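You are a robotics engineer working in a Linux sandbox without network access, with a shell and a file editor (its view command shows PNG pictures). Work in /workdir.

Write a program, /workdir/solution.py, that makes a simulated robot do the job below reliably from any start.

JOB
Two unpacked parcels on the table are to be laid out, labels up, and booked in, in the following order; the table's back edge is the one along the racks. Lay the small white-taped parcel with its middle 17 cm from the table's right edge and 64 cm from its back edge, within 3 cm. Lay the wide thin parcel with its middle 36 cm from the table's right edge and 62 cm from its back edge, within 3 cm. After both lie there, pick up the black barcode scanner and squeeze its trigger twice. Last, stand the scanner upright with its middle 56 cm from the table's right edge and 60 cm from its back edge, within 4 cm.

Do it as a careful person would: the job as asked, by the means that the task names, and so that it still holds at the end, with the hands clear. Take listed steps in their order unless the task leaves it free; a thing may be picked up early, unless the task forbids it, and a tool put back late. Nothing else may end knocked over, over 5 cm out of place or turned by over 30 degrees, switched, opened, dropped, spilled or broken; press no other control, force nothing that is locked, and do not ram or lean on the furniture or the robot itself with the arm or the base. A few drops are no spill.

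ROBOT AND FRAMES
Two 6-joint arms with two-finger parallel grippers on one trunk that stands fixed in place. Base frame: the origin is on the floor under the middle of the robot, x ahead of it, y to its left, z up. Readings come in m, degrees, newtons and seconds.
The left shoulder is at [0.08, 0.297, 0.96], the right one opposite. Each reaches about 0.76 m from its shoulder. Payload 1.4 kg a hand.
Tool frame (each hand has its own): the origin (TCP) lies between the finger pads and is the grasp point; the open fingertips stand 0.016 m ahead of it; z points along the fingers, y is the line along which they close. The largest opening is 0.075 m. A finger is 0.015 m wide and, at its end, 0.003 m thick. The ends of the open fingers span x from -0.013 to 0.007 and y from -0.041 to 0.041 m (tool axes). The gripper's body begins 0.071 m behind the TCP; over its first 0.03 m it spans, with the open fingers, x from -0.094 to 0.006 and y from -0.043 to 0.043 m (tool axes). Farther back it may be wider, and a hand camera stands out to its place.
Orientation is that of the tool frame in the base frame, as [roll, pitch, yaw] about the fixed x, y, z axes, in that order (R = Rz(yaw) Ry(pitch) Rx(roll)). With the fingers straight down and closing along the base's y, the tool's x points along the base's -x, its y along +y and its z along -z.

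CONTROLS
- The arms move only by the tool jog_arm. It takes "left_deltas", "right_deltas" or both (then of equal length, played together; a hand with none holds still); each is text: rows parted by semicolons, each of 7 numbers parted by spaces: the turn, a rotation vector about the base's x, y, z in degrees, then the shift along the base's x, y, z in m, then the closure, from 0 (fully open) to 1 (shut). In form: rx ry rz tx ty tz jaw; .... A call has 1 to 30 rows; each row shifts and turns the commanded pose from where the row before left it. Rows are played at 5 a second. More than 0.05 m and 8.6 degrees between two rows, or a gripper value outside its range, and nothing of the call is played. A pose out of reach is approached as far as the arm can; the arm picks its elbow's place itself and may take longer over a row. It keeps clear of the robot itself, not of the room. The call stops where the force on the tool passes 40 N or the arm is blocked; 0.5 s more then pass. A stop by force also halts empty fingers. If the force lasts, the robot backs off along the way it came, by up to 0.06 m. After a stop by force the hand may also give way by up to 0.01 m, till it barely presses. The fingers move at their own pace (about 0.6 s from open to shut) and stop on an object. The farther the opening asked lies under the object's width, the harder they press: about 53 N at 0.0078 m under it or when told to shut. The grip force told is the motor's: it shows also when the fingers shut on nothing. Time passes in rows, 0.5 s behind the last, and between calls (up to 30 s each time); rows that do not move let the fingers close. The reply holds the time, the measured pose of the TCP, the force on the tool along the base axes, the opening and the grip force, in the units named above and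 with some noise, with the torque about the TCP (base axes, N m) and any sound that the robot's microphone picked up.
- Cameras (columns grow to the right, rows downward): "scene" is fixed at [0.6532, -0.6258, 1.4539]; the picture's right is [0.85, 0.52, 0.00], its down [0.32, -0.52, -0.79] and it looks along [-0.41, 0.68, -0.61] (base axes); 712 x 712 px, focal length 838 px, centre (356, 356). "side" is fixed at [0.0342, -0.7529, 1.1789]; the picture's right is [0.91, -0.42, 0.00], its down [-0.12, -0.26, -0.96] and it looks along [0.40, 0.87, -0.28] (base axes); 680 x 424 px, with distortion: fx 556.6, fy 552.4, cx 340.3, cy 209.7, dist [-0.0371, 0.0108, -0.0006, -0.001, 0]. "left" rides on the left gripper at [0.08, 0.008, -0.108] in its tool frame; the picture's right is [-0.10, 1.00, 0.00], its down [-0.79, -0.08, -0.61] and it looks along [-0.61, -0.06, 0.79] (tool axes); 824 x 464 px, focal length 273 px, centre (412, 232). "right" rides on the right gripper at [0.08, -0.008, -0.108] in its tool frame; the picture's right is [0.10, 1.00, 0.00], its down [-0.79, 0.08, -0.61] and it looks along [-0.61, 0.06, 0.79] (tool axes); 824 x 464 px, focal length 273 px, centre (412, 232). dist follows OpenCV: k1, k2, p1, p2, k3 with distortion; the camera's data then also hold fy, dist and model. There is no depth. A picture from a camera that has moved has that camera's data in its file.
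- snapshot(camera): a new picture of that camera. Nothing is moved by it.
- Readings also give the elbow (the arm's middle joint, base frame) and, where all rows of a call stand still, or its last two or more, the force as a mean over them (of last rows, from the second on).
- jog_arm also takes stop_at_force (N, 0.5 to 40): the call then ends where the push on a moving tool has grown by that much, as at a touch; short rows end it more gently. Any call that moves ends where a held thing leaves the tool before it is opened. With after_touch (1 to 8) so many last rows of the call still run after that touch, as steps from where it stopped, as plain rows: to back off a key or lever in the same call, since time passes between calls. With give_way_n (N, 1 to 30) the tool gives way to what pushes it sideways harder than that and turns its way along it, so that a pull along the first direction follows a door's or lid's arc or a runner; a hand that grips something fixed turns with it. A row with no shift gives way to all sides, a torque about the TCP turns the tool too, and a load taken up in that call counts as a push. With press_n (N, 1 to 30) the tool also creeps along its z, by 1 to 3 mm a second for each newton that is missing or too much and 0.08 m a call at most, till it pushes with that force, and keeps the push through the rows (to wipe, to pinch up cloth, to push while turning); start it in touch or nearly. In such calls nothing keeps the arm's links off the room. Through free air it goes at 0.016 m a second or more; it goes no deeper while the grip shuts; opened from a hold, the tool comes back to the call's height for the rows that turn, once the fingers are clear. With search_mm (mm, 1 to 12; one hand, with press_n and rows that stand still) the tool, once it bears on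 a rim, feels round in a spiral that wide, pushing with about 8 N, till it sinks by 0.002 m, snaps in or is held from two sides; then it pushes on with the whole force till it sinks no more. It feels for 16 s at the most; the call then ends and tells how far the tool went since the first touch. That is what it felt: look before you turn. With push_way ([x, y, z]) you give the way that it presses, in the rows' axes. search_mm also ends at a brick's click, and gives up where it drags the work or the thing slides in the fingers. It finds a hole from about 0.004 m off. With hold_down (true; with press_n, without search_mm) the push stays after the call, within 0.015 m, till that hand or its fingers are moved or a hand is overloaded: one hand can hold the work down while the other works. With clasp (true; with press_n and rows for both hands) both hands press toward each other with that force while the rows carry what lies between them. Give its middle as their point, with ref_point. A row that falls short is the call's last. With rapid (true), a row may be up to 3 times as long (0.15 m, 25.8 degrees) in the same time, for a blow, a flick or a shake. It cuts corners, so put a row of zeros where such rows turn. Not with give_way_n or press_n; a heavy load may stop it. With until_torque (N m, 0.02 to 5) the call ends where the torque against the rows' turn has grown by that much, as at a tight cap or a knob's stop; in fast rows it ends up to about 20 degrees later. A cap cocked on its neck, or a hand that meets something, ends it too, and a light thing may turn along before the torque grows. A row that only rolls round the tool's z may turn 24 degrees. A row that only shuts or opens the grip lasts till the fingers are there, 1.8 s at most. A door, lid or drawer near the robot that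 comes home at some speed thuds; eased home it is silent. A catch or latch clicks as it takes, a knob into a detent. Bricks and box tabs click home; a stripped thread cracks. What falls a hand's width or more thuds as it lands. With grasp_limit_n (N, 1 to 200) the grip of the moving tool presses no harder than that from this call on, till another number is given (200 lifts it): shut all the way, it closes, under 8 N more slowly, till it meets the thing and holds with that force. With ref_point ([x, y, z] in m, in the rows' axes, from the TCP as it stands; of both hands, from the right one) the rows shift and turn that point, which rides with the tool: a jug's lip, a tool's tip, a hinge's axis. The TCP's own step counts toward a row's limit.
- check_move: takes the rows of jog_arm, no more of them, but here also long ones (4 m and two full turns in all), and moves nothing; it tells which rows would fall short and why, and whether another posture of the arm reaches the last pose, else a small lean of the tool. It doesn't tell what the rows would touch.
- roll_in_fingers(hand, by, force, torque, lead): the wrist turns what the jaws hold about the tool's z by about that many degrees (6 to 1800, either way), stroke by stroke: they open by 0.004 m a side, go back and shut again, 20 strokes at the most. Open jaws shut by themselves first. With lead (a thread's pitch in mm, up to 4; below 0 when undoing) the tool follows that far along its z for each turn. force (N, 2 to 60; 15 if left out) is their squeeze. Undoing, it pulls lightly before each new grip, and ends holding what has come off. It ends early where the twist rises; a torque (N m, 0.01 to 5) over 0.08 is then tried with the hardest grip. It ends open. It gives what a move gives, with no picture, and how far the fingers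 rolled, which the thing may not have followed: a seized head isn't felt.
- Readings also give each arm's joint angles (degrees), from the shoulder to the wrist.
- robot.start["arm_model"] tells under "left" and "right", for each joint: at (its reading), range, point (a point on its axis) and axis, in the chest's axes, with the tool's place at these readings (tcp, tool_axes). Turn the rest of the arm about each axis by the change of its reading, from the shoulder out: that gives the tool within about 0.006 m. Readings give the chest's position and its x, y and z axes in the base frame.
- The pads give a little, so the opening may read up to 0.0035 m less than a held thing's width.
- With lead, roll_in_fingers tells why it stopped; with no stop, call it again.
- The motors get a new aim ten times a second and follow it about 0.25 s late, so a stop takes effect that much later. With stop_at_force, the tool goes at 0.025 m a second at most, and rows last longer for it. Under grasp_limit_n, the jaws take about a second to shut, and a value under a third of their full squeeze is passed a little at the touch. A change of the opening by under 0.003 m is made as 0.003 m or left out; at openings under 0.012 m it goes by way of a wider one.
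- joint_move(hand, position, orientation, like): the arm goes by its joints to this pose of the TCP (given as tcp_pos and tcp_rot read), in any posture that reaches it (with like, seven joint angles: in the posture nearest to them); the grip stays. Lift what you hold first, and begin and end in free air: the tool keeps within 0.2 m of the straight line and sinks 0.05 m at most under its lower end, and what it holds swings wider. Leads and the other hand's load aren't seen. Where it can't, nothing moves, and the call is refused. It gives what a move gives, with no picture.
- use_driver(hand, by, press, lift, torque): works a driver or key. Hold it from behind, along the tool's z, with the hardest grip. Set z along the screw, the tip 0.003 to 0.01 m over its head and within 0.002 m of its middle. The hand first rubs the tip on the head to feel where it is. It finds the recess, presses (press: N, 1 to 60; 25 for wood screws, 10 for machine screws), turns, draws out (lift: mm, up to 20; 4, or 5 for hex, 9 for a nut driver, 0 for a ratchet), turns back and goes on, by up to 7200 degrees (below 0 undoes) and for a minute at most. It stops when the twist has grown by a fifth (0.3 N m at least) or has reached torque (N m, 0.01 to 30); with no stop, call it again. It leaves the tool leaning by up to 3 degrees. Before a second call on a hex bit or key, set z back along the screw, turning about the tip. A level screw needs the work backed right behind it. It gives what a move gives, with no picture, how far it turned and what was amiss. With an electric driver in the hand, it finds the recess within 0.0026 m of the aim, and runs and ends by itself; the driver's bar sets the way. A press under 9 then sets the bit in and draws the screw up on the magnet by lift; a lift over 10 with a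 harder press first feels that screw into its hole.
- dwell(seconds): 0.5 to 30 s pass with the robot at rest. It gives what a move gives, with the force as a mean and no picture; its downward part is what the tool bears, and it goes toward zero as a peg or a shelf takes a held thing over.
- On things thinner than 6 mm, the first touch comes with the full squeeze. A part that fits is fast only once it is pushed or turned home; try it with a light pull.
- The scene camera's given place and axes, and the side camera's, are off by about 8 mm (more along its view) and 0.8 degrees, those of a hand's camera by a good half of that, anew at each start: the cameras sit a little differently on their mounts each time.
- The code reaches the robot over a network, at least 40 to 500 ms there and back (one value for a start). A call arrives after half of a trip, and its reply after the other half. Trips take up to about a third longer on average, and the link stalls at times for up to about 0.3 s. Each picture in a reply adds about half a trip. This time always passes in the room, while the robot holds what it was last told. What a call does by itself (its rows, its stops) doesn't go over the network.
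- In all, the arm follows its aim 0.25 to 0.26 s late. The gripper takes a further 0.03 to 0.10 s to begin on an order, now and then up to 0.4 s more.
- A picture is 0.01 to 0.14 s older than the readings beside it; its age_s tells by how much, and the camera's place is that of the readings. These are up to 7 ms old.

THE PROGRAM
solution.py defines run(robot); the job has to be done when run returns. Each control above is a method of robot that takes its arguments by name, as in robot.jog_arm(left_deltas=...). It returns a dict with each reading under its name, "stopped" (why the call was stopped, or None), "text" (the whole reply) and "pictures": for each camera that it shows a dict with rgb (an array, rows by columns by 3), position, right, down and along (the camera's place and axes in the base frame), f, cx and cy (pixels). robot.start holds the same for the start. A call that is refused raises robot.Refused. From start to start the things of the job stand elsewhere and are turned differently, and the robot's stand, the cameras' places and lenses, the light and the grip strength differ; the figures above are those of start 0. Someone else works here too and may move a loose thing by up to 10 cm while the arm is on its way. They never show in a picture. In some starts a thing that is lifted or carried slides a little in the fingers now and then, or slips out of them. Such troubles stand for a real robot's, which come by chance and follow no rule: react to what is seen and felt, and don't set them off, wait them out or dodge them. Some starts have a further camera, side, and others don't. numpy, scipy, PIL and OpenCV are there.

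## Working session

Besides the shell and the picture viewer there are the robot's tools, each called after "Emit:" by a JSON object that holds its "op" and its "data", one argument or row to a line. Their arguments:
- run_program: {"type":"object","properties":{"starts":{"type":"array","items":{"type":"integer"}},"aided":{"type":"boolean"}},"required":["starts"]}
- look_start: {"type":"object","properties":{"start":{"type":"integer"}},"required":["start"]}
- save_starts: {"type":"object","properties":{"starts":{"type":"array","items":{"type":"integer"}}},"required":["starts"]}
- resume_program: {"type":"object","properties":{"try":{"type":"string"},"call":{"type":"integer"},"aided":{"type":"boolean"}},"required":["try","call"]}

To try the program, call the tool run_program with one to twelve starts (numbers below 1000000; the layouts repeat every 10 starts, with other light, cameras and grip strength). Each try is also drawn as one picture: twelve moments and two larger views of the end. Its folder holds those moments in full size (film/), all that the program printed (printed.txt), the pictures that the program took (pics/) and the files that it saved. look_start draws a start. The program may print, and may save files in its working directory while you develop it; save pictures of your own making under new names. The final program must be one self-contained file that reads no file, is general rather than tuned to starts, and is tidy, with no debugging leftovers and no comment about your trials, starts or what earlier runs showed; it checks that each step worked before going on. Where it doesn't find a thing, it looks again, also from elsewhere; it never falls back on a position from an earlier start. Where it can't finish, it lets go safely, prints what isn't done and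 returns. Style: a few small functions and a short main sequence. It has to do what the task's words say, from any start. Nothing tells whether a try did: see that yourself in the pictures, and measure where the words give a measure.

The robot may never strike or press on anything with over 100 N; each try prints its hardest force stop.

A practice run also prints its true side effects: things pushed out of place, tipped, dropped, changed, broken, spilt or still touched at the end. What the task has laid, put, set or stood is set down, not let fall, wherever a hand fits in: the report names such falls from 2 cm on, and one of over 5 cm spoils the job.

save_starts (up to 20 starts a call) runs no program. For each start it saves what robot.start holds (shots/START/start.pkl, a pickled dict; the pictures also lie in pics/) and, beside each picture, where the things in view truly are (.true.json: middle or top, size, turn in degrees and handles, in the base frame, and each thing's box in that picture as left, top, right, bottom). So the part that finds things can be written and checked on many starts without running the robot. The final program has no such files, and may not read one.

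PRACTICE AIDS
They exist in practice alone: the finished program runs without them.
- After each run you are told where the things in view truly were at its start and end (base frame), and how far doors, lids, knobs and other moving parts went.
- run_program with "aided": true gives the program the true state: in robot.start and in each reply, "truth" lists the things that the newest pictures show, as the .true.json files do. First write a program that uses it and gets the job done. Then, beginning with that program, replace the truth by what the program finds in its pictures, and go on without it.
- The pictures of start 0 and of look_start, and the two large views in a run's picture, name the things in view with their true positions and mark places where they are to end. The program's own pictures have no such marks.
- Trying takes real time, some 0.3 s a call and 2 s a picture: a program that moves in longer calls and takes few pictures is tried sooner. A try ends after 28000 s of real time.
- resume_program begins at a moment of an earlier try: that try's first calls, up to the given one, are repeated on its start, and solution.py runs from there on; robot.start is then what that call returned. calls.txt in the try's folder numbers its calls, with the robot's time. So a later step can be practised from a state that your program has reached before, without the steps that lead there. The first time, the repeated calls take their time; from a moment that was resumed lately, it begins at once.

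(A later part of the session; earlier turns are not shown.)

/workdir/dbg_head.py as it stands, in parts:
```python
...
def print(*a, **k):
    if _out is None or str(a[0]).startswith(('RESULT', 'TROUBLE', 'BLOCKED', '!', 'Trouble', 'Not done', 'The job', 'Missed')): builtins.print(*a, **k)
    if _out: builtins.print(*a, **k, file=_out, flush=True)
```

```bash
cd /workdir && sed -n 560,752p solution.py
```

```text
            weighted = slopes.T * weights
            step = np.linalg.solve(weighted @ slopes + np.eye(len(total)), weighted @ miss - total)
        total += step
        for body, change in zip(free, (step * scale).reshape(-1, 2, 3)):
            body.pose = moved(body.pose, *change)
    hits = clear * (np.abs(miss - slopes @ step) < 2 * spread)
    owners = np.concatenate([np.full(len(each[4]), things.index(each[1])) for each in found])
    return {thing: hits[owners == k].sum() / ((owners == k).sum() + 10) for k, thing in enumerate(things)}


# ---------------------------------------------------------------- the bench: what stands where, and how to get there

SPOTS = [frame([x, y, TABLE_HEIGHT]) for x in np.arange(0.33, 0.7, 0.09) for y in np.arange(-0.36, 0.6, 0.09)]
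FOUND, SURE = 0.35, 0.5  # scores of a matched silhouette


class Bench:
    """What is known of the robot and the things on the table, kept up to date by looking."""

    def __init__(self, robot):
        self.robot, self.camera = robot, FixedCamera(robot.start["pictures"]["scene"])
        self.arms = self.left, self.right = Arm(robot, "left"), Arm(robot, "right")
        self.left.other, self.right.other, self.busy = self.right, self.left, self.right
        self.table, self.scanner, self.squeezes = make_table(), make_scanner(), 0
        self.sack = Thing("mail sack", None, [box([-0.04, -0.25, 0], [0.4, 0.35, 0.3])])
        self.parcels = self.wide, self.small = (
            make_parcel("wide thin parcel", [0.195, 0.1254, 0.0414], [0.11, 0.07]),
            make_parcel("small white-taped parcel", [0.145, 0.0804, 0.0514], [0.1, 0.066], white_tape=0.048))

    @property
    def things(self):
        return [thing for thing in (self.wide, self.small, self.scanner) if thing.pose is not None]

    def view(self, carrier, masked=True):
        picture = self.robot.snapshot(camera=carrier.side)["pictures"][carrier.side]
        return View(picture, carrier, self.arms if masked else ())

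    def calibrate(self, arm):
        """Find out how the hand's camera really sits from where it sees the fingertips."""
        tips = Thing("fingertips", BLACK, both_sides(FINGERTIP, arm.opening), spacing=0.001)
        view, tips.pose = self.view(arm, masked=False), arm.pose
        if fit([view], [tips], [], {tips: leeway(0.004, 0.5)}, (0.009, 0.007, 0.005, 0.003, 0.002))[tips] > 0.4:
            arm.mount = inverse(tips.pose) @ view.pose

    def line_up(self, views):
        """Take the wide parcel from the picture that shows it best, and turn the cameras until all agree on it."""
        wide = self.wide
        _, wide.pose = max((search([view], wide, SPOTS, ()) for view in views), key=lambda found: found[0])
        for view in views:
            score, pose = locate([view], wide, [wide.pose], (-6, 0, 6), 0.12, (), 0.005)
            if score > FOUND:
                view.align(apply(pose, wide.middle), wide.place)
        free = {self.camera: leeway(0.008, 1.2), **dict.fromkeys(self.arms, leeway(0.008, 3)),
                wide: leeway(0.05, 10, level=True)}
        fit(views, [wide], [wide], free, (0.015, 0.012, 0.009, 0.006))
        return free

    def survey(self):
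        """Find everything afresh, and with it how far each camera is off; from other places if need be."""
        for tilt, apart in ((10, 0.25), (16, 0.3), (22, 0.2)):
            for arm in self.arms:
                self.park(arm)
            views = [self.view(self.camera)]
            for arm in self.arms:
                self.travel(arm, tool_pose([0.3 + 0.003 * tilt, apart * arm.sign, 1.02], -tilt * arm.sign, tilt))
            views += [self.view(arm) for arm in self.arms]
            known = {body: body.pose for body in (self.camera, *self.arms, self.table, self.scanner, *self.parcels)}
            if self.recognise(views):
                for arm in self.arms:
                    arm.learn()
                return
            for body, pose in known.items():
                body.pose = pose
        raise Trouble("the table, the parcels and the scanner are not all to be seen")

    def recognise(self, views):
        """Find parcels, table and scanner in the pictures; gives whether all of them fit well.

        One of the things may be hidden from the scene camera, if the hands' cameras show it.
        """
        free = self.line_up(views)
        _, self.small.pose = search(views, self.small, SPOTS, [self.wide])
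        free[self.small] = free[self.wide]
        fit(views, self.parcels, self.parcels, free, (0.02, 0.015, 0.012, 0.009, 0.006, 0.004))
        edges, self.table.pose = locate_table(views)
        _, self.scanner.pose = search(views, self.scanner, SPOTS, self.parcels)
        free.update(dict.fromkeys([self.table, self.scanner], leeway(0.03, 5, level=True)))
        shares = fit(views, [self.table, *self.things], self.things, free)
        worst = min(self.things, key=shares.get)
        if shares[worst] < 0.6:
            _, worst.pose = search(views[1:], worst, SPOTS, self.things)
            shares.update(fit(views[1:], [worst], self.things, {worst: free[worst]}))
        return edges > 0.6 and min(shares.values()) > 0.6

    def refine(self, views, things, reaches=FINE):
        hands = {view.carrier: leeway(0.006, 1.5) for view in views if view.carrier in self.arms}
        free = {thing: leeway(0.002, 3) if thing is self.left.held else leeway(0.02, 10, level=True)
                for thing in things}
        return fit(views, [self.table, *things], self.things, {**free, **hands}, reaches)

    def trace(self, views, thing, expected):
        """Match a thing near its pose, or else round where it was expected; gives whether it was found."""
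        score, thing.pose = locate(views, thing, [thing.pose], range(-10, 11, 5), 0.028, self.things)
        if score < SURE:
            spots = [moved(expected, [x, y, 0]) for x in (-0.09, 0, 0.09) for y in (-0.09, 0, 0.09)]
            farther = search(views, thing, spots, self.things)
            if farther[0] > max(FOUND, score) + 0.08:
                score, thing.pose = farther
        if score <= FOUND:
            thing.pose = expected
        return score > FOUND

    def look(self, *arms):
        """Bring the poses of the things and of these hands up to date; gives the things that were seen."""
        views = [self.view(carrier) for carrier in (self.camera, *arms)]
        expected = {thing: thing.pose for thing in self.things if thing is not self.left.held}
        first = self.refine(views, self.things, ROUGH)
        found = [thing for thing in self.things
                 if thing is self.left.held or first[thing] > 0.7 or self.trace(views, thing, expected[thing])]
        shares = self.refine(views, found)
        seen = [thing for thing in found if shares[thing] > max(0.5, first[thing] - 0.1)]
        for thing in expected.keys() - seen:
            thing.pose = expected[thing]
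        for arm in arms:
            arm.learn()
        return seen

    def confirm(self, thing, arms):
        """Whether the hands' cameras show a thing at its place, as the scene camera's view may be blocked."""
        return self.refine([self.view(arm) for arm in arms], [thing], ROUGH + FINE)[thing] > 0.6

    def sight(self, thing, arm):
        """Whether the thing shows from where the hand is; if not, it is looked for with the arms out of the way."""
        arms = [each for each in self.arms if each is arm or each.held]
        if thing in self.look(*arms) or self.confirm(thing, arms):
            return True
        self.park(arm)
        if thing not in self.look():
            self.survey()
        return False

    def approach(self, arm, thing, hold, distances):
        """Close in on a pose in the thing's frame, looking before each step; gives whether the thing stayed put."""
        for distance in distances:
            before = thing.pose
            if not self.sight(thing, arm):
                return False
            shift, spin = between(before, thing.pose)
            if length(shift) > 0.02 or length(spin) > 0.3 or arm.margin(thing.pose @ hold) < 0:
                arm.move(backed(arm.pose, 0.03), within=0.01)
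                return False
            arm.move(backed(thing.pose @ hold, distance), 0.012, 0.002)
        return True

    def room(self, arm, q, ignore=()):
        """How far the arm at these joint angles keeps from the table, all that stands on it and the other arm."""
        points, other = arm.points(q), arm.other
        gaps = [thing.distance(points) for thing in self.things if thing not in (*ignore, arm.held)]
        if self.table.pose is not None:
            self.sack.pose = self.table.pose
            gaps.append(self.sack.distance(points))
        if not other.parked and other not in ignore:
            gaps.append(KDTree(other.points(other.q)).query(points, distance_upper_bound=0.1)[0].min())
        return min([points[:, 2].min() - TABLE_HEIGHT, *gaps])

    def choose(self, choices, ignore=(), least=0.01):
        """Pick among (merit, [(arm, pose), ...]), minding joint margins and free room; gives its first pair."""
        rated = [(merit, min(arm.margin(pose) for arm, pose in stages), stages) for merit, stages in choices]
        best = -np.inf, (None, None)
        for merit, margin, stages in sorted(rated, key=lambda choice: -choice[0] - min(choice[1], 10)):
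            merit += min(margin, 10)
            if margin > 3 and merit > best[0]:
                room = min(self.room(arm, arm.solve(pose)[0], [*ignore, *self.arms]) for arm, pose in stages)
                merit -= 600 * max(0.035 - room, 0)
                best = (merit, stages[0]) if room > least and merit > best[0] else best
        return best[1]

    def spot(self, from_right, from_back):
        return apply(self.table.pose, [TABLE_HALF[0] - from_back, from_right - ROUNDED_EDGE - TABLE_HALF[1], 0])

    def travel(self, arm, goal):
        """Go to a pose by the joints, raising or folding the arm as far as the things on the way ask for."""
        end, margin = arm.solve(goal)
        if margin < 0:
            raise Trouble(f"the {arm.side} arm cannot reach far enough")
        needed = min(0.04, *(self.room(arm, q) - 0.004 for q in (arm.q, end)))
        for lift, fold in itertools.product(np.radians(range(0, 51, 10)), (0, 0.6, 1)):
            share = eased((np.abs(end - arm.q) @ [0.5, 0.5, 0.4, 0.3, 0.3, 0.15] + lift) / 0.06 + 1)[:, None]
            path = arm.q + share * (end - arm.q) - lift * np.sqrt(4 * share * (1 - share)) * [0, 1, -fold, 0, 0, 0]
            path = np.clip(path, *LIMITS)
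            if all(self.room(arm, q) > needed for q in path):
                arm.follow(path)
                arm.move(goal, within=0.005)
```

Emit:
{"op": "run_program", "data": {
  "starts": [61245,7005,7009,7015,7025,7035,7045,7055,7001,7003,7007,7008]
}}

```text
start 61245: the program ran to its end; ended at 431 s after 192 calls; force stops 0; side effects: none; picture: runs/037_start61245/film.png
truly, at the start (base frame, m): slim white-taped parcel middle [0.456, -0.145, 0.777], turned 0.0 degrees; sorting table middle [0.774, 0.17, 0.375], turned -90.0 degrees; thin flat parcel middle [0.556, 0.11, 0.772], turned 0.0 degrees; barcode scanner middle [0.518, 0.32, 0.846], turned -171.0 degrees
truly, at the end (base frame, m): slim white-taped parcel middle [0.546, -0.292, 0.777], turned -1.0 degrees; sorting table middle [0.774, 0.17, 0.375], turned -90.0 degrees; thin flat parcel middle [0.561, -0.095, 0.772], turned 0.0 degrees; barcode scanner middle [0.579, 0.094, 0.846], turned 70.0 degrees; barcode scanner trigger middle [0.61, 0.082, 0.875], turned to -0.0 degrees (shut 0.0, open 12.0)
truly, parts that move: barcode scanner trigger turns from 0 (shut) to 12 (open) degrees: -0 at the start, -0 to 12 on the way, -0 at the end
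Squeezed the trigger.
Squeezed the trigger.
The job is done.

start 7005: the program ran to its end; ended at 354 s after 179 calls; force stops 0; side effects: none; picture: runs/037_start7005/film.png
truly, at the start (base frame, m): slim white-taped parcel middle [0.456, -0.145, 0.777], turned 0.0 degrees; sorting table middle [0.774, 0.17, 0.375], turned -90.0 degrees; thin flat parcel middle [0.556, 0.11, 0.772], turned 0.0 degrees; barcode scanner middle [0.518, 0.32, 0.846], turned -171.0 degrees; barcode scanner trigger middle [0.513, 0.353, 0.875], turned to -0.0 degrees (shut 0.0, open 12.0)
truly, at the end (base frame, m): slim white-taped parcel middle [0.542, -0.281, 0.777], turned -1.0 degrees; sorting table middle [0.774, 0.17, 0.375], turned -90.0 degrees; thin flat parcel middle [0.558, -0.106, 0.772], turned -1.0 degrees; barcode scanner middle [0.572, 0.099, 0.846], turned 70.0 degrees; barcode scanner trigger middle [0.604, 0.087, 0.875], turned to -0.0 degrees (shut 0.0, open 12.0)
truly, parts that move: barcode scanner trigger turns from 0 (shut) to 12 (open) degrees: -0 at the start, -0 to 12 on the way, -0 at the end
Squeezed the trigger.
Squeezed the trigger.
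The job is done.

start 7009: the program ran to its end; ended at 386 s after 210 calls; force stops 0; side effects: none; picture: runs/037_start7009/film.png
truly, at the start (base frame, m): slim white-taped parcel middle [0.369, -0.039, 0.777], turned 0.0 degrees; sorting table middle [0.674, 0.22, 0.375], turned -90.0 degrees; thin flat parcel middle [0.362, 0.089, 0.772], turned 0.0 degrees; barcode scanner middle [0.448, 0.437, 0.846], turned 18.0 degrees; barcode scanner trigger middle [0.458, 0.405, 0.875], turned to -0.0 degrees (shut 0.0, open 12.0)
truly, at the end (base frame, m): slim white-taped parcel middle [0.45, -0.25, 0.777], turned -2.0 degrees; sorting table middle [0.674, 0.22, 0.375], turned -90.0 degrees; thin flat parcel middle [0.465, -0.054, 0.772], turned -1.0 degrees; barcode scanner middle [0.482, 0.141, 0.846], turned 70.0 degrees; barcode scanner trigger middle [0.514, 0.13, 0.875], turned to -0.0 degrees (shut 0.0, open 12.0)
truly, parts that move: barcode scanner trigger turns from 0 (shut) to 12 (open) degrees: -0 at the start, -0 to 12 on the way, -0 at the end
Squeezed the trigger.
Squeezed the trigger.
The job is done.

start 7015: the program ran to its end; ended at 373 s after 166 calls; force stops 0; side effects: none; picture: runs/037_start7015/film.png
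truly, at the start (base frame, m): slim white-taped parcel middle [0.456, -0.145, 0.777], turned 0.0 degrees; sorting table middle [0.774, 0.17, 0.375], turned -90.0 degrees; thin flat parcel middle [0.556, 0.11, 0.772], turned 0.0 degrees; barcode scanner middle [0.518, 0.32, 0.846], turned -171.0 degrees
truly, at the end (base frame, m): slim white-taped parcel middle [0.543, -0.284, 0.777], turned -1.0 degrees; sorting table middle [0.774, 0.17, 0.375], turned -90.0 degrees; thin flat parcel middle [0.563, -0.11, 0.772], turned -1.0 degrees; barcode scanner middle [0.576, 0.092, 0.846], turned 70.0 degrees; barcode scanner trigger middle [0.608, 0.081, 0.875], turned to -0.0 degrees (shut 0.0, open 12.0)
truly, parts that move: barcode scanner trigger turns from 0 (shut) to 12 (open) degrees: -0 at the start, -0 to 12 on the way, -0 at the end
Squeezed the trigger.
Squeezed the trigger.
The job is done.

start 7025: the program ran to its end; ended at 456 s after 241 calls; force stops 0; side effects: none; picture: runs/037_start7025/film.png
truly, at the start (base frame, m): slim white-taped parcel middle [0.456, -0.145, 0.777], turned 0.0 degrees; sorting table middle [0.774, 0.17, 0.375], turned -90.0 degrees; thin flat parcel middle [0.556, 0.11, 0.772], turned 0.0 degrees; barcode scanner middle [0.518, 0.32, 0.846], turned -171.0 degrees; barcode scanner trigger middle [0.513, 0.353, 0.875], turned to -0.0 degrees (shut 0.0, open 12.0)
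truly, at the end (base frame, m): slim white-taped parcel middle [0.544, -0.301, 0.777], turned -1.0 degrees; sorting table middle [0.774, 0.17, 0.375], turned -90.0 degrees; thin flat parcel middle [0.561, -0.095, 0.772], turned 3.0 degrees; barcode scanner middle [0.58, 0.09, 0.846], turned 70.0 degrees; barcode scanner trigger middle [0.611, 0.078, 0.875], turned to -0.0 degrees (shut 0.0, open 12.0)
truly, parts that move: barcode scanner trigger turns from 0 (shut) to 12 (open) degrees: -0 at the start, -0 to 12 on the way, -0 at the end
Squeezed the trigger.
Squeezed the trigger.
The job is done.

start 7035: the program ran to its end; ended at 441 s after 176 calls; force stops 0; side effects: handset tipped; handset was dropped, not set down; barcode scanner was let fall 4 cm into its place; picture: runs/037_start7035/film.png
truly, at the start (base frame, m): slim white-taped parcel middle [0.456, -0.145, 0.777], turned 0.0 degrees; sorting table middle [0.774, 0.17, 0.375], turned -90.0 degrees; thin flat parcel middle [0.556, 0.11, 0.772], turned 0.0 degrees; barcode scanner middle [0.518, 0.32, 0.846], turned -171.0 degrees; barcode scanner trigger middle [0.513, 0.353, 0.875], turned to -0.0 degrees (shut 0.0, open 12.0)
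truly, at the end (base frame, m): slim white-taped parcel middle [0.543, -0.283, 0.777], turned -1.0 degrees; sorting table middle [0.774, 0.17, 0.375], turned -90.0 degrees; thin flat parcel middle [0.567, -0.11, 0.772], turned -1.0 degrees; barcode scanner middle [0.6, 0.437, 0.803], turned 143.0 degrees; barcode scanner trigger middle [0.619, 0.462, 0.772], turned to -0.0 degrees (shut 0.0, open 12.0)
truly, parts that move: barcode scanner trigger turns from 0 (shut) to 12 (open) degrees: -0 at the start, -0 to -0 on the way, -0 at the end
Trouble: the scanner has slipped out of the fingers
Trouble: the table, the parcels and the scanner are not all to be seen
Not done: squeeze the trigger twice, stand the scanner on its place, check the result

start 7045: the program ran to its end; ended at 359 s after 168 calls; force stops 0; side effects: none; picture: runs/037_start7045/film.png
truly, at the start (base frame, m): slim white-taped parcel middle [0.456, -0.145, 0.777], turned 0.0 degrees; sorting table middle [0.774, 0.17, 0.375], turned -90.0 degrees; thin flat parcel middle [0.556, 0.11, 0.772], turned 0.0 degrees; barcode scanner middle [0.518, 0.32, 0.846], turned -171.0 degrees; barcode scanner trigger middle [0.513, 0.353, 0.875], turned to -0.0 degrees (shut 0.0, open 12.0)
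truly, at the end (base frame, m): slim white-taped parcel middle [0.541, -0.28, 0.777], turned -1.0 degrees; sorting table middle [0.774, 0.17, 0.375], turned -90.0 degrees; thin flat parcel middle [0.564, -0.101, 0.772], turned 1.0 degrees; barcode scanner middle [0.576, 0.096, 0.846], turned 69.0 degrees; barcode scanner trigger middle [0.607, 0.084, 0.875], turned to -0.0 degrees (shut 0.0, open 12.0)
truly, parts that move: barcode scanner trigger turns from 0 (shut) to 12 (open) degrees: -0 at the start, -0 to 12 on the way, -0 at the end
Squeezed the trigger.
Squeezed the trigger.
The job is done.

start 7055: the program ran to its end; ended at 404 s after 184 calls; force stops 0; side effects: none; picture: runs/037_start7055/film.png
truly, at the start (base frame, m): slim white-taped parcel middle [0.456, -0.145, 0.777], turned 0.0 degrees; sorting table middle [0.774, 0.17, 0.375], turned -90.0 degrees; thin flat parcel middle [0.556, 0.11, 0.772], turned 0.0 degrees; barcode scanner middle [0.518, 0.32, 0.846], turned -171.0 degrees; barcode scanner trigger middle [0.513, 0.353, 0.875], turned to -0.0 degrees (shut 0.0, open 12.0)
truly, at the end (base frame, m): slim white-taped parcel middle [0.543, -0.3, 0.777], turned -2.0 degrees; sorting table middle [0.774, 0.17, 0.375], turned -90.0 degrees; thin flat parcel middle [0.563, -0.113, 0.772], turned -1.0 degrees; barcode scanner middle [0.582, 0.088, 0.846], turned 70.0 degrees; barcode scanner trigger middle [0.613, 0.076, 0.875], turned to -0.0 degrees (shut 0.0, open 12.0)
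truly, parts that move: barcode scanner trigger turns from 0 (shut) to 12 (open) degrees: -0 at the start, -0 to 12 on the way, -0 at the end
Squeezed the trigger.
Squeezed the trigger.
The job is done.

start 7001: the program ran to its end; ended at 327 s after 149 calls; force stops 0; side effects: none; picture: runs/037_start7001/film.png
truly, at the start (base frame, m): slim white-taped parcel middle [0.403, -0.161, 0.777], turned 0.0 degrees; sorting table middle [0.724, 0.22, 0.375], turned -90.0 degrees; thin flat parcel middle [0.432, 0.045, 0.772], turned 0.0 degrees; barcode scanner middle [0.452, 0.193, 0.846], turned -173.0 degrees; barcode scanner trigger middle [0.448, 0.226, 0.875], turned to -0.0 degrees (shut 0.0, open 12.0)
truly, at the end (base frame, m): slim white-taped parcel middle [0.493, -0.247, 0.777], turned -1.0 degrees; sorting table middle [0.724, 0.22, 0.375], turned -90.0 degrees; thin flat parcel middle [0.519, -0.065, 0.772], turned -1.0 degrees; barcode scanner middle [0.534, 0.141, 0.846], turned -111.0 degrees; barcode scanner trigger middle [0.503, 0.153, 0.875], turned to -0.0 degrees (shut 0.0, open 12.0)
truly, parts that move: barcode scanner trigger turns from 0 (shut) to 12 (open) degrees: -0 at the start, -0 to 12 on the way, -0 at the end
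Squeezed the trigger.
Squeezed the trigger.
The job is done.

start 7003: the program ran to its end; ended at 371 s after 162 calls; force stops 0; side effects: handset tipped; handset was dropped, not set down; picture: runs/037_start7003/film.png
truly, at the start (base frame, m): slim white-taped parcel middle [0.548, -0.072, 0.777], turned 0.0 degrees; sorting table middle [0.774, 0.22, 0.375], turned -90.0 degrees; thin flat parcel middle [0.46, 0.068, 0.772], turned 0.0 degrees; barcode scanner middle [0.555, 0.222, 0.846], turned -178.0 degrees; barcode scanner trigger middle [0.554, 0.255, 0.875], turned to -0.0 degrees (shut 0.0, open 12.0)
truly, at the end (base frame, m): slim white-taped parcel middle [0.546, -0.24, 0.777], turned -1.0 degrees; sorting table middle [0.774, 0.22, 0.375], turned -90.0 degrees; thin flat parcel middle [0.56, -0.052, 0.772], turned 0.0 degrees; barcode scanner middle [0.662, 0.223, 0.803], turned 125.0 degrees; barcode scanner trigger middle [0.688, 0.241, 0.772], turned to -0.0 degrees (shut 0.0, open 12.0)
truly, parts that move: barcode scanner trigger turns from 0 (shut) to 12 (open) degrees: -0 at the start, -0 to -0 on the way, -0 at the end
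Trouble: the scanner has slipped out of the fingers
Trouble: the table, the parcels and the scanner are not all to be seen
Not done: squeeze the trigger twice, stand the scanner on its place, check the result

start 7007: the program ran to its end; ended at 456 s after 194 calls; force stops 0; side effects: none; picture: runs/037_start7007/film.png
truly, at the start (base frame, m): slim white-taped parcel middle [0.472, 0.011, 0.777], turned 0.0 degrees; sorting table middle [0.724, 0.22, 0.375], turned -90.0 degrees; thin flat parcel middle [0.544, 0.16, 0.772], turned 0.0 degrees; barcode scanner middle [0.504, 0.288, 0.846], turned 86.0 degrees; barcode scanner trigger middle [0.537, 0.285, 0.875], turned to -0.0 degrees (shut 0.0, open 12.0)
truly, at the end (base frame, m): slim white-taped parcel middle [0.497, -0.244, 0.777], turned -1.0 degrees; sorting table middle [0.724, 0.22, 0.375], turned -90.0 degrees; thin flat parcel middle [0.512, -0.054, 0.772], turned 10.0 degrees; barcode scanner middle [0.536, 0.143, 0.846], turned 69.0 degrees; barcode scanner trigger middle [0.567, 0.131, 0.875], turned to -0.0 degrees (shut 0.0, open 12.0)
truly, parts that move: barcode scanner trigger turns from 0 (shut) to 12 (open) degrees: -0 at the start, -0 to 12 on the way, -0 at the end
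Squeezed the trigger.
Squeezed the trigger.
The job is done.

start 7008: the program ran to its end; ended at 291 s after 151 calls; force stops 0; side effects: none; picture: runs/037_start7008/film.png
truly, at the start (base frame, m): slim white-taped parcel middle [0.506, -0.173, 0.777], turned 0.0 degrees; sorting table middle [0.724, 0.17, 0.375], turned -90.0 degrees; thin flat parcel middle [0.43, 0.091, 0.772], turned 0.0 degrees; barcode scanner middle [0.385, 0.253, 0.846], turned 48.0 degrees; barcode scanner trigger middle [0.41, 0.231, 0.875], turned to -0.0 degrees (shut 0.0, open 12.0)
truly, at the end (base frame, m): slim white-taped parcel middle [0.493, -0.302, 0.777], turned -1.0 degrees; sorting table middle [0.724, 0.17, 0.375], turned -90.0 degrees; thin flat parcel middle [0.515, -0.104, 0.772], turned -1.0 degrees; barcode scanner middle [0.53, 0.093, 0.846], turned 69.0 degrees; barcode scanner trigger middle [0.562, 0.081, 0.875], turned to -0.0 degrees (shut 0.0, open 12.0)
truly, parts that move: barcode scanner trigger turns from 0 (shut) to 12 (open) degrees: -0 at the start, -0 to 12 on the way, -0 at the end
Squeezed the trigger.
Squeezed the trigger.
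The job is done.
```

View /workdir/runs/037_start7035/film.png

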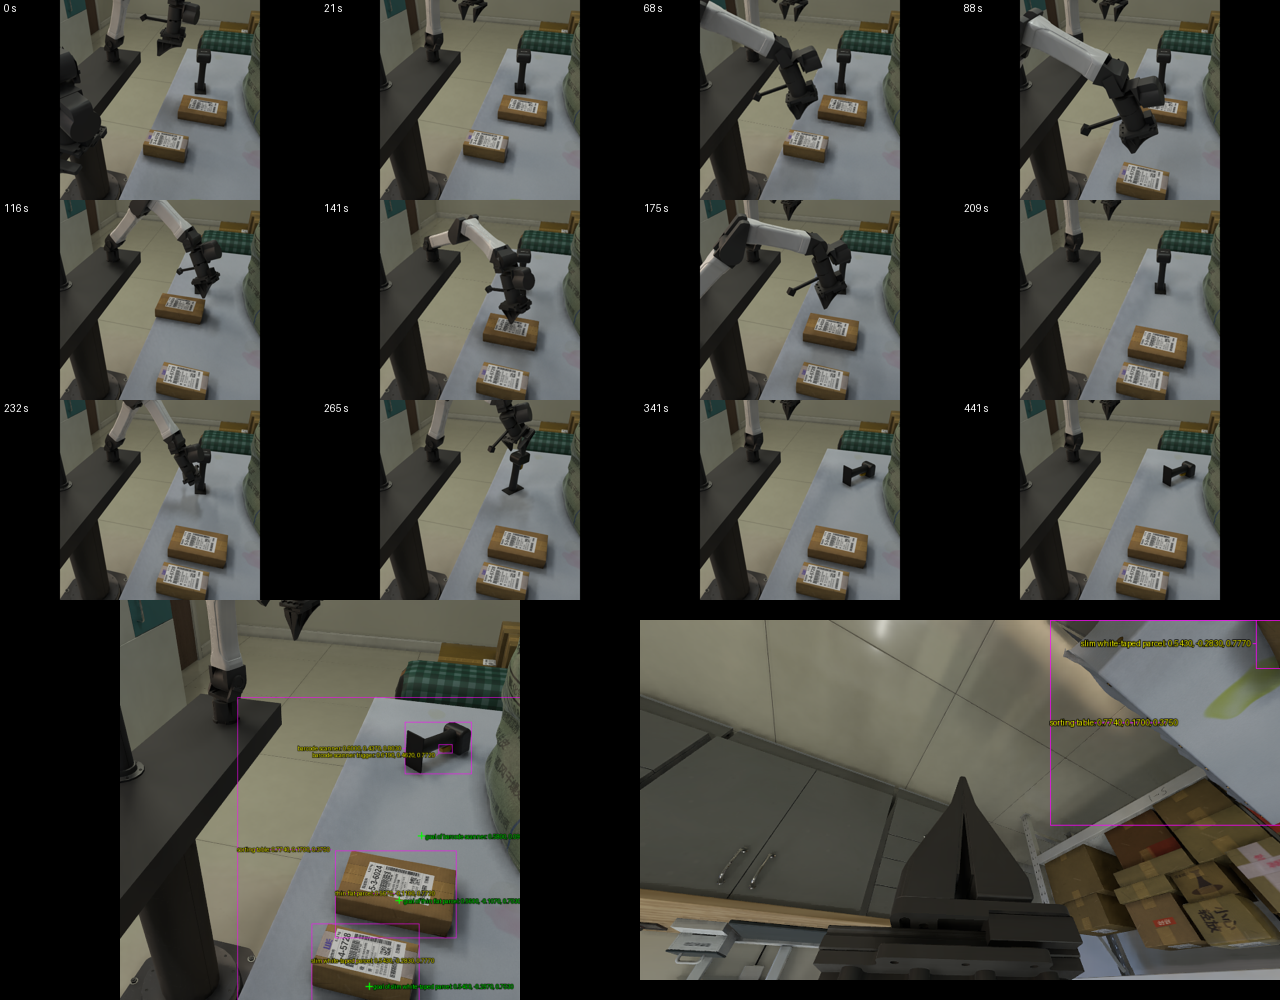

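```bash
cd /workdir && for r in 037_start7035 037_start7003; do echo == $r; ls runs/$r; tail -75 runs/$r/calls.txt | cut -c1-200 | head -45; done
```

```text
== 037_start7035
calls.txt
film
film.png
pics
printed.txt
solution.py
102 222.7 s snapshot
103 223.1 s snapshot
104 226.5 s jog_arm
105 227.5 s jog_arm
106 228.5 s jog_arm
107 228.8 s snapshot
108 229.3 s snapshot
109 232.1 s jog_arm
110 232.4 s snapshot
111 232.8 s snapshot
112 235.0 s jog_arm
113 239.4 s jog_arm
114 242.1 s jog_arm
115 244.5 s jog_arm
116 245.7 s jog_arm
117 248.2 s jog_arm
118 248.5 s snapshot
119 249.0 s snapshot
120 251.8 s jog_arm
121 258.7 s jog_arm
122 260.7 s jog_arm
123 261.8 s jog_arm
124 262.1 s snapshot
125 262.5 s snapshot
126 265.1 s jog_arm
127 265.4 s snapshot
128 265.9 s snapshot
129 268.4 s jog_arm
130 271.0 s jog_arm
131 273.4 s jog_arm
132 274.6 s jog_arm
133 275.9 s jog_arm
134 277.1 s jog_arm
135 278.1 s jog_arm
136 285.1 s jog_arm
137 286.9 s jog_arm
138 287.9 s jog_arm
139 289.1 s jog_arm
140 290.1 s jog_arm
141 291.3 s jog_arm
142 292.4 s jog_arm
143 292.7 s snapshot
144 297.7 s jog_arm
145 298.7 s jog_arm
146 303.4 s jog_arm
== 037_start7003
calls.txt
film
film.png
pics
printed.txt
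solution.py
88 161.0 s snapshot
89 163.4 s jog_arm
90 163.5 s snapshot
91 163.7 s snapshot
92 165.6 s jog_arm
93 169.9 s jog_arm
94 172.5 s jog_arm
95 174.8 s jog_arm
96 175.8 s jog_arm
97 176.6 s jog_arm
98 179.0 s jog_arm
99 179.1 s snapshot
100 179.3 s snapshot
101 181.8 s jog_arm
102 188.5 s jog_arm
103 191.1 s jog_arm
104 191.9 s jog_arm
105 192.0 s snapshot
106 192.2 s snapshot
107 194.6 s jog_arm
108 195.3 s jog_arm
109 196.1 s jog_arm
110 196.2 s snapshot
111 196.6 s snapshot
112 198.9 s jog_arm
113 199.7 s jog_arm
114 200.5 s jog_arm
115 202.9 s jog_arm
116 205.1 s jog_arm
117 205.9 s jog_arm
118 206.1 s snapshot
119 206.3 s snapshot
120 211.3 s jog_arm
121 212.4 s jog_arm
122 213.2 s jog_arm
123 219.9 s jog_arm
124 223.1 s jog_arm
125 223.9 s jog_arm
126 224.9 s jog_arm
127 225.7 s jog_arm
128 226.7 s jog_arm
129 227.5 s jog_arm
130 227.6 s snapshot
131 232.3 s jog_arm
132 233.2 s jog_arm
```

```bash
cd /workdir && ls runs/037_start7035/pics | grep png | tail -32 | tr '\n' ' '; echo; ls runs/037_start7003/pics | grep png | tail -32 | tr '\n' ' '; ls runs/037_start7035/film; ls *.py | tr '\n' ' '
```

```text
067_left.png 072_scene.png 073_left.png 083_scene.png 084_left.png 093_scene.png 094_right.png 098_scene.png 099_right.png 110_scene.png 111_right.png 120_scene.png 121_left.png 125_scene.png 126_left.png 128_scene.png 129_left.png 137_scene.png 138_left.png 144_scene.png 145_left.png 147_scene.png 148_left.png 164_scene.png 169_left.png 170_right.png 176_scene.png 181_left.png 182_right.png 188_scene.png 193_left.png 194_right.png 
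057_right.png 067_scene.png 068_right.png 072_scene.png 073_right.png 076_scene.png 077_right.png 089_scene.png 090_right.png 100_scene.png 101_left.png 103_scene.png 104_left.png 106_scene.png 107_left.png 116_scene.png 117_left.png 123_scene.png 124_left.png 128_scene.png 129_left.png 136_scene.png 137_left.png 149_scene.png 154_left.png 155_right.png 161_scene.png 166_left.png 167_right.png 173_scene.png 178_left.png 179_right.png 00_0s.png
01_21s.png
02_68s.png
03_88s.png
04_116s.png
05_141s.png
06_175s.png
07_209s.png
08_232s.png
09_265s.png
10_341s.png
11_441s.png
an.py dbg_head.py dev.py exp1.py exp2.py exp3.py exp4.py exp5.py exp6.py explib.py feas.py feas2.py fin.py final_a.py final_b.py final_c.py fit0.py kin.py kin2.py m1.py m2.py meet.py mont.py mv.py mv2.py off.py rl.py rl2.py rs.py rs2.py rs3.py rs4.py rs5.py rs6.py sim.py solution.py st.py t_all.py t_b.py t_blk.py t_crop.py t_edge.py t_feat.py t_fing.py t_fing2.py t_fing3.py t_g.py t_g2.py t_g3.py t_g4.py t_g5.py t_kal.py t_meet.py t_occ.py t_rand.py t_rand2.py t_rep.py t_slide.py t_sv.py t_true.py t_vis.py x1.py x2.py x3.py x4.py x5.py x6.py x7.py x8.py 
```

View /workdir/runs/037_start7003/film.png

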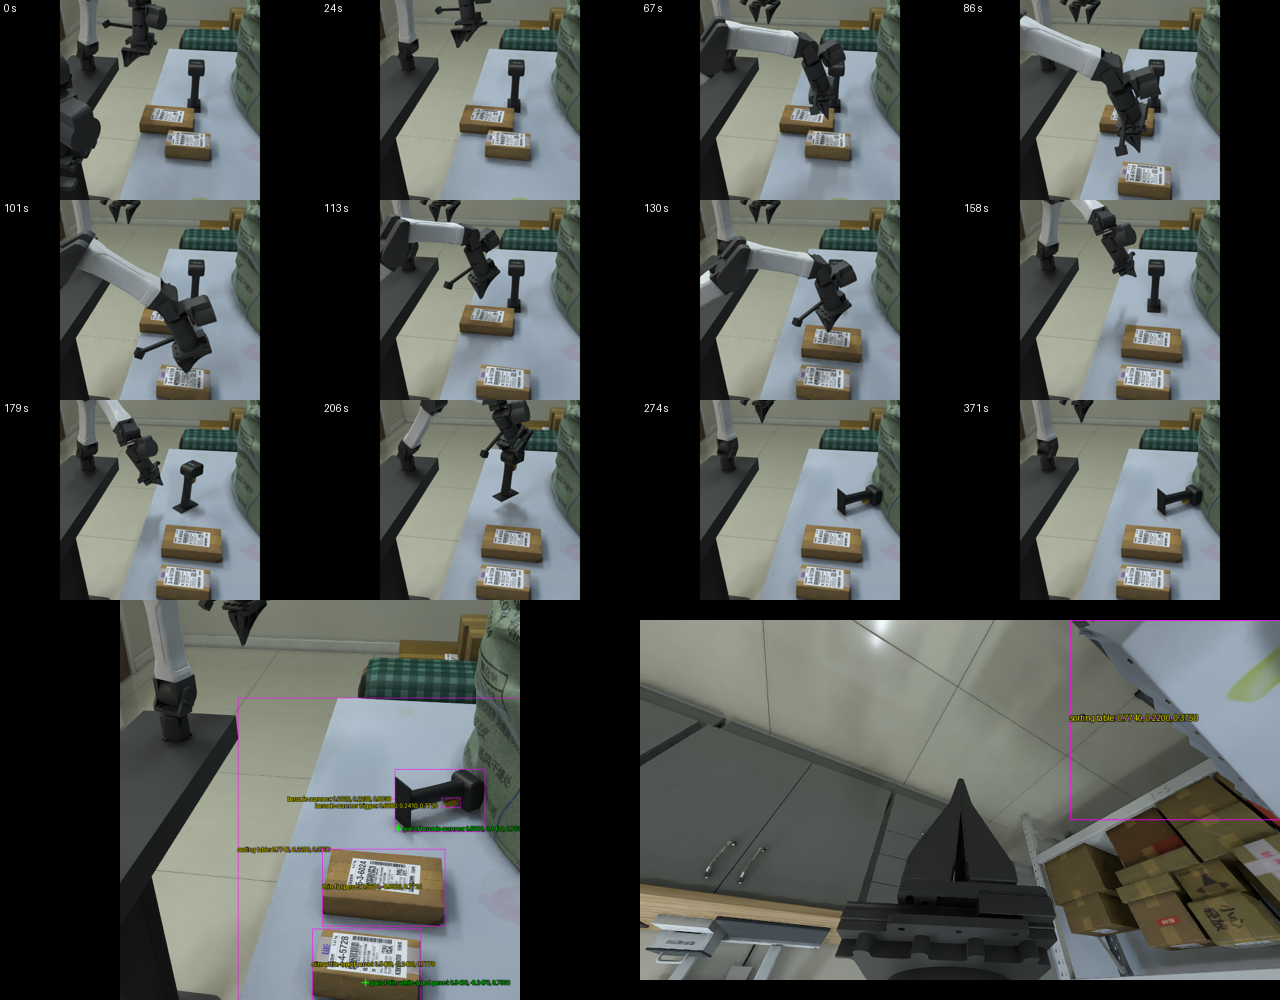

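```bash
cd /workdir && cat > /tmp/m.py <<'E'
import cv2,sys,numpy as np
ims=[cv2.imread(p) for p in sys.argv[2:]]
ims=[cv2.resize(i,(int(i.shape[1]*400/i.shape[0]),400)) for i in ims]
rows=[np.hstack(ims[k:k+2]) for k in range(0,len(ims),2)]
w=max(r.shape[1] for r in rows)
cv2.imwrite(sys.argv[1],np.vstack([np.pad(r,((0,0),(0,w-r.shape[1]),(0,0))) for r in rows]))
E
a=runs/037_start7035/pics; b=runs/037_start7003/pics
python3 /tmp/m.py view/slip1.png $a/144_scene.png $a/145_left.png $a/147_scene.png $a/148_left.png $b/136_scene.png $b/137_left.png
```

```text
(no output)
```

View /workdir/view/slip1.png

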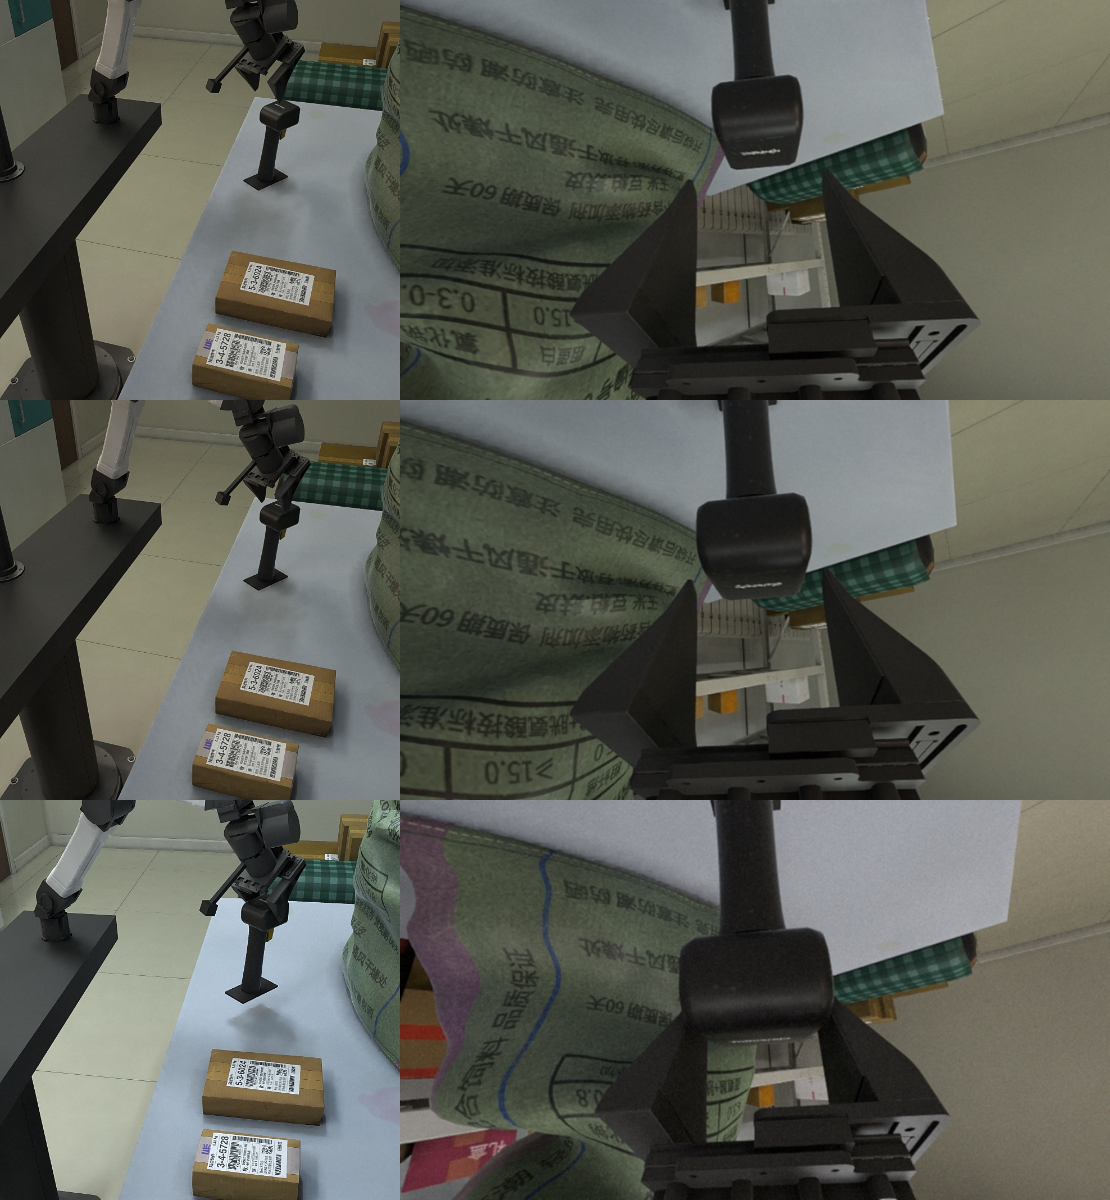

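```bash
cd /workdir && cp solution.py final_d.py && cp -r src src_v037 && cat > solution.py <<'E'
def run(robot):
    print(robot.start["text"][:1500])
E
```

```text
(no output)
```

Emit:
{"op": "resume_program", "data": {
  "try": "037_start7035",
  "call": 130
}}

```text
start 7035: the program ran to its end; ended at 271 s after 0 calls; force stops 0; side effects: handset is still touched; handset was dragged, not carried; picture: runs/038_start7035/film.png
truly, at the start (base frame, m): slim white-taped parcel middle [0.456, -0.145, 0.777], turned 0.0 degrees; sorting table middle [0.774, 0.17, 0.375], turned -90.0 degrees; thin flat parcel middle [0.556, 0.11, 0.772], turned 0.0 degrees; barcode scanner middle [0.518, 0.32, 0.846], turned -171.0 degrees; barcode scanner trigger middle [0.513, 0.353, 0.875], turned to -0.0 degrees (shut 0.0, open 12.0)
truly, at the end (base frame, m): slim white-taped parcel middle [0.543, -0.283, 0.777], turned -1.0 degrees; sorting table middle [0.774, 0.17, 0.375], turned -90.0 degrees; thin flat parcel middle [0.567, -0.11, 0.772], turned -1.0 degrees; barcode scanner middle [0.488, 0.301, 0.846], turned 143.0 degrees; barcode scanner trigger middle [0.508, 0.328, 0.875], turned to -0.0 degrees (shut 0.0, open 12.0); woven sack middle [0.886, 0.202, 1.113]
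truly, parts that move: barcode scanner trigger turns from 0 (shut) to 12 (open) degrees: -0 at the start, -0 to -0 on the way, -0 at the end
time: 271.0
left_tcp_pos: [0.4995, 0.314, 0.9328]
left_tcp_rot: [-175.3, 40.5, -125.4]
left_contact_force: [0.4, -0.9, 2.7]
left_mean force: [1.21, -0.93, 2.76]
left_wrist_torque: [-0.04, 0.1, -0.01]
left_opening: 0.0655
left_grasp_force: 58.9
left_joint angles: [5.7, 19.4, 0.0, 97.2, 36.1, 121.5, 50.8]
left_elbow: [0.1671, 0.2891, 1.2091]
right_tcp_pos: [0.1717, -0.5527, 1.0229]
right_tcp_rot: [-178.8, 10.4, 116.3]
right_contact_force: [-1.1, 0.9, 0.8]
right_mean force: [-0.37, 0.94, -0.18]
right_wrist_torque: [-0.01, 0.02, 0.02]
right_opening: 0.0
right_grasp_force: 44.5
right_joint angles: [-65.3, 1.6, 0.0, 92.3, 75.7, 91.0, -1.6]
right_elbow: [0.0711, -0.3251, 1.2242]
left joints allow a turn about the tool's z of: [170.0, -60.0]
chest position: [-0.0001, 0.0001, 0.9601]
chest axes: [[1.0, 0.0, 0.0001], [0.0, 1.0, 0.0], [-0.0001, 0.0, 1.0]]
```

Emit:
{"op": "resume_program", "data": {
  "try": "037_start7035",
  "call": 131
}}

```text
start 7035: the program ran to its end; ended at 274 s after 0 calls; force stops 0; side effects: handset is still touched; picture: runs/039_start7035/film.png
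truly, at the start (base frame, m): slim white-taped parcel middle [0.456, -0.145, 0.777], turned 0.0 degrees; sorting table middle [0.774, 0.17, 0.375], turned -90.0 degrees; thin flat parcel middle [0.556, 0.11, 0.772], turned 0.0 degrees; barcode scanner middle [0.518, 0.32, 0.846], turned -171.0 degrees; barcode scanner trigger middle [0.513, 0.353, 0.875], turned to -0.0 degrees (shut 0.0, open 12.0)
truly, at the end (base frame, m): slim white-taped parcel middle [0.543, -0.283, 0.777], turned -1.0 degrees; sorting table middle [0.774, 0.17, 0.375], turned -90.0 degrees; thin flat parcel middle [0.567, -0.11, 0.772], turned -1.0 degrees; barcode scanner middle [0.482, 0.303, 0.87], turned 142.0 degrees; barcode scanner trigger middle [0.504, 0.329, 0.898], turned to -0.0 degrees (shut 0.0, open 12.0); woven sack middle [0.886, 0.202, 1.113]
truly, parts that move: barcode scanner trigger turns from 0 (shut) to 12 (open) degrees: -0 at the start, -0 to -0 on the way, -0 at the end
time: 273.4
left_tcp_pos: [0.497, 0.3136, 0.9853]
left_tcp_rot: [-176.7, 39.3, -126.4]
left_contact_force: [-1.5, 0.4, -6.0]
left_wrist_torque: [0.05, -0.12, -0.03]
left_opening: 0.0652
left_grasp_force: 58.7
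left_joint angles: [5.6, 18.6, 0.0, 85.5, 50.0, 120.9, 50.7]
left_elbow: [0.1639, 0.29, 1.21]
right_tcp_pos: [0.1717, -0.5524, 1.0231]
right_tcp_rot: [-178.8, 10.4, 116.3]
right_contact_force: [-0.7, 1.7, -0.5]
right_wrist_torque: [-0.05, 0.01, 0.02]
right_opening: 0.0
right_grasp_force: 44.2
right_joint angles: [-65.3, 1.6, 0.0, 92.3, 75.7, 91.0, -1.6]
right_elbow: [0.0711, -0.3251, 1.224]
left joints allow a turn about the tool's z of: [170.0, -60.0]
chest position: [-0.0, 0.0001, 0.9601]
chest axes: [[1.0, 0.0, 0.0], [0.0, 1.0, 0.0], [0.0, 0.0, 1.0]]
```

Emit:
{"op": "resume_program", "data": {
  "try": "037_start7003",
  "call": 120
}}

```text
start 7003: the program ran to its end; ended at 211 s after 0 calls; force stops 0; side effects: handset tipped; handset was dropped, not set down; picture: runs/040_start7003/film.png
truly, at the start (base frame, m): slim white-taped parcel middle [0.548, -0.072, 0.777], turned 0.0 degrees; sorting table middle [0.774, 0.22, 0.375], turned -90.0 degrees; thin flat parcel middle [0.46, 0.068, 0.772], turned 0.0 degrees; barcode scanner middle [0.555, 0.222, 0.846], turned -178.0 degrees; barcode scanner trigger middle [0.554, 0.255, 0.875], turned to -0.0 degrees (shut 0.0, open 12.0)
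truly, at the end (base frame, m): slim white-taped parcel middle [0.546, -0.24, 0.777], turned -1.0 degrees; sorting table middle [0.774, 0.22, 0.375], turned -90.0 degrees; thin flat parcel middle [0.56, -0.052, 0.772], turned 0.0 degrees; barcode scanner middle [0.662, 0.223, 0.803], turned 125.0 degrees; barcode scanner trigger middle [0.688, 0.241, 0.772], turned to -0.0 degrees (shut 0.0, open 12.0); woven sack middle [0.887, 0.252, 1.114]
truly, parts that move: barcode scanner trigger turns from 0 (shut) to 12 (open) degrees: -0 at the start, -0 to -0 on the way, -0 at the end
time: 211.3
left_tcp_pos: [0.4877, 0.1309, 1.0027]
left_tcp_rot: [-160.6, 52.2, -128.7]
left_contact_force: [-2.1, 2.4, -1.8]
left_wrist_torque: [0.0, -0.03, -0.01]
left_opening: 0.0
left_grasp_force: 40.6
left_joint angles: [33.0, 15.9, 0.0, 92.3, 36.7, 135.1, 59.8]
left_elbow: [0.138, 0.2501, 1.214]
right_tcp_pos: [0.1819, -0.5702, 1.0268]
right_tcp_rot: [179.1, 13.0, 114.6]
right_contact_force: [-0.7, 1.8, -0.6]
right_wrist_torque: [0.0, 0.0, 0.02]
right_opening: 0.0
right_grasp_force: 41.9
right_joint angles: [-66.2, 3.8, 0.0, 89.1, 74.1, 88.9, -0.8]
right_elbow: [0.0748, -0.334, 1.2231]
left joints allow a turn about the tool's z of: [180.0, -50.0]
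chest position: [0.0, 0.0, 0.96]
chest axes: [[1.0, 0.0, 0.0], [0.0, 1.0, 0.0], [0.0, 0.0, 1.0]]
stopped in row 18 (left hand): the held thing left the tool; the commanded pose is now the measured one
```

Emit:
{"op": "resume_program", "data": {
  "try": "037_start7035",
  "call": 132
}}

```text
start 7035: the program ran to its end; ended at 275 s after 0 calls; force stops 0; side effects: handset is still touched; picture: runs/041_start7035/film.png
truly, at the start (base frame, m): slim white-taped parcel middle [0.456, -0.145, 0.777], turned 0.0 degrees; sorting table middle [0.774, 0.17, 0.375], turned -90.0 degrees; thin flat parcel middle [0.556, 0.11, 0.772], turned 0.0 degrees; barcode scanner middle [0.518, 0.32, 0.846], turned -171.0 degrees; barcode scanner trigger middle [0.513, 0.353, 0.875], turned to -0.0 degrees (shut 0.0, open 12.0)
truly, at the end (base frame, m): slim white-taped parcel middle [0.543, -0.283, 0.777], turned -1.0 degrees; sorting table middle [0.774, 0.17, 0.375], turned -90.0 degrees; thin flat parcel middle [0.567, -0.11, 0.772], turned -1.0 degrees; barcode scanner middle [0.493, 0.31, 0.872], turned 142.0 degrees; barcode scanner trigger middle [0.514, 0.336, 0.901], turned to -0.0 degrees (shut 0.0, open 12.0); woven sack middle [0.886, 0.202, 1.113]
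truly, parts that move: barcode scanner trigger turns from 0 (shut) to 12 (open) degrees: -0 at the start, -0 to -0 on the way, -0 at the end
time: 274.6
left_tcp_pos: [0.5006, 0.3121, 0.9956]
left_tcp_rot: [-174.6, 40.7, -125.3]
left_contact_force: [2.2, 0.0, -2.3]
left_wrist_torque: [-0.03, -0.03, -0.04]
left_opening: 0.065
left_grasp_force: 58.8
left_joint angles: [5.9, 17.6, 0.0, 85.3, 49.1, 121.3, 50.7]
left_elbow: [0.1589, 0.29, 1.212]
right_tcp_pos: [0.1717, -0.5524, 1.0231]
right_tcp_rot: [-178.8, 10.4, 116.3]
right_contact_force: [-0.7, 1.6, -0.5]
right_wrist_torque: [-0.05, 0.02, 0.02]
right_opening: 0.0
right_grasp_force: 44.2
right_joint angles: [-65.3, 1.6, 0.0, 92.3, 75.7, 91.0, -1.6]
right_elbow: [0.0711, -0.3251, 1.224]
left joints allow a turn about the tool's z of: [170.0, -60.0]
chest position: [-0.0, 0.0001, 0.9601]
chest axes: [[1.0, 0.0, 0.0], [0.0, 1.0, 0.0], [0.0, 0.0, 1.0]]
```

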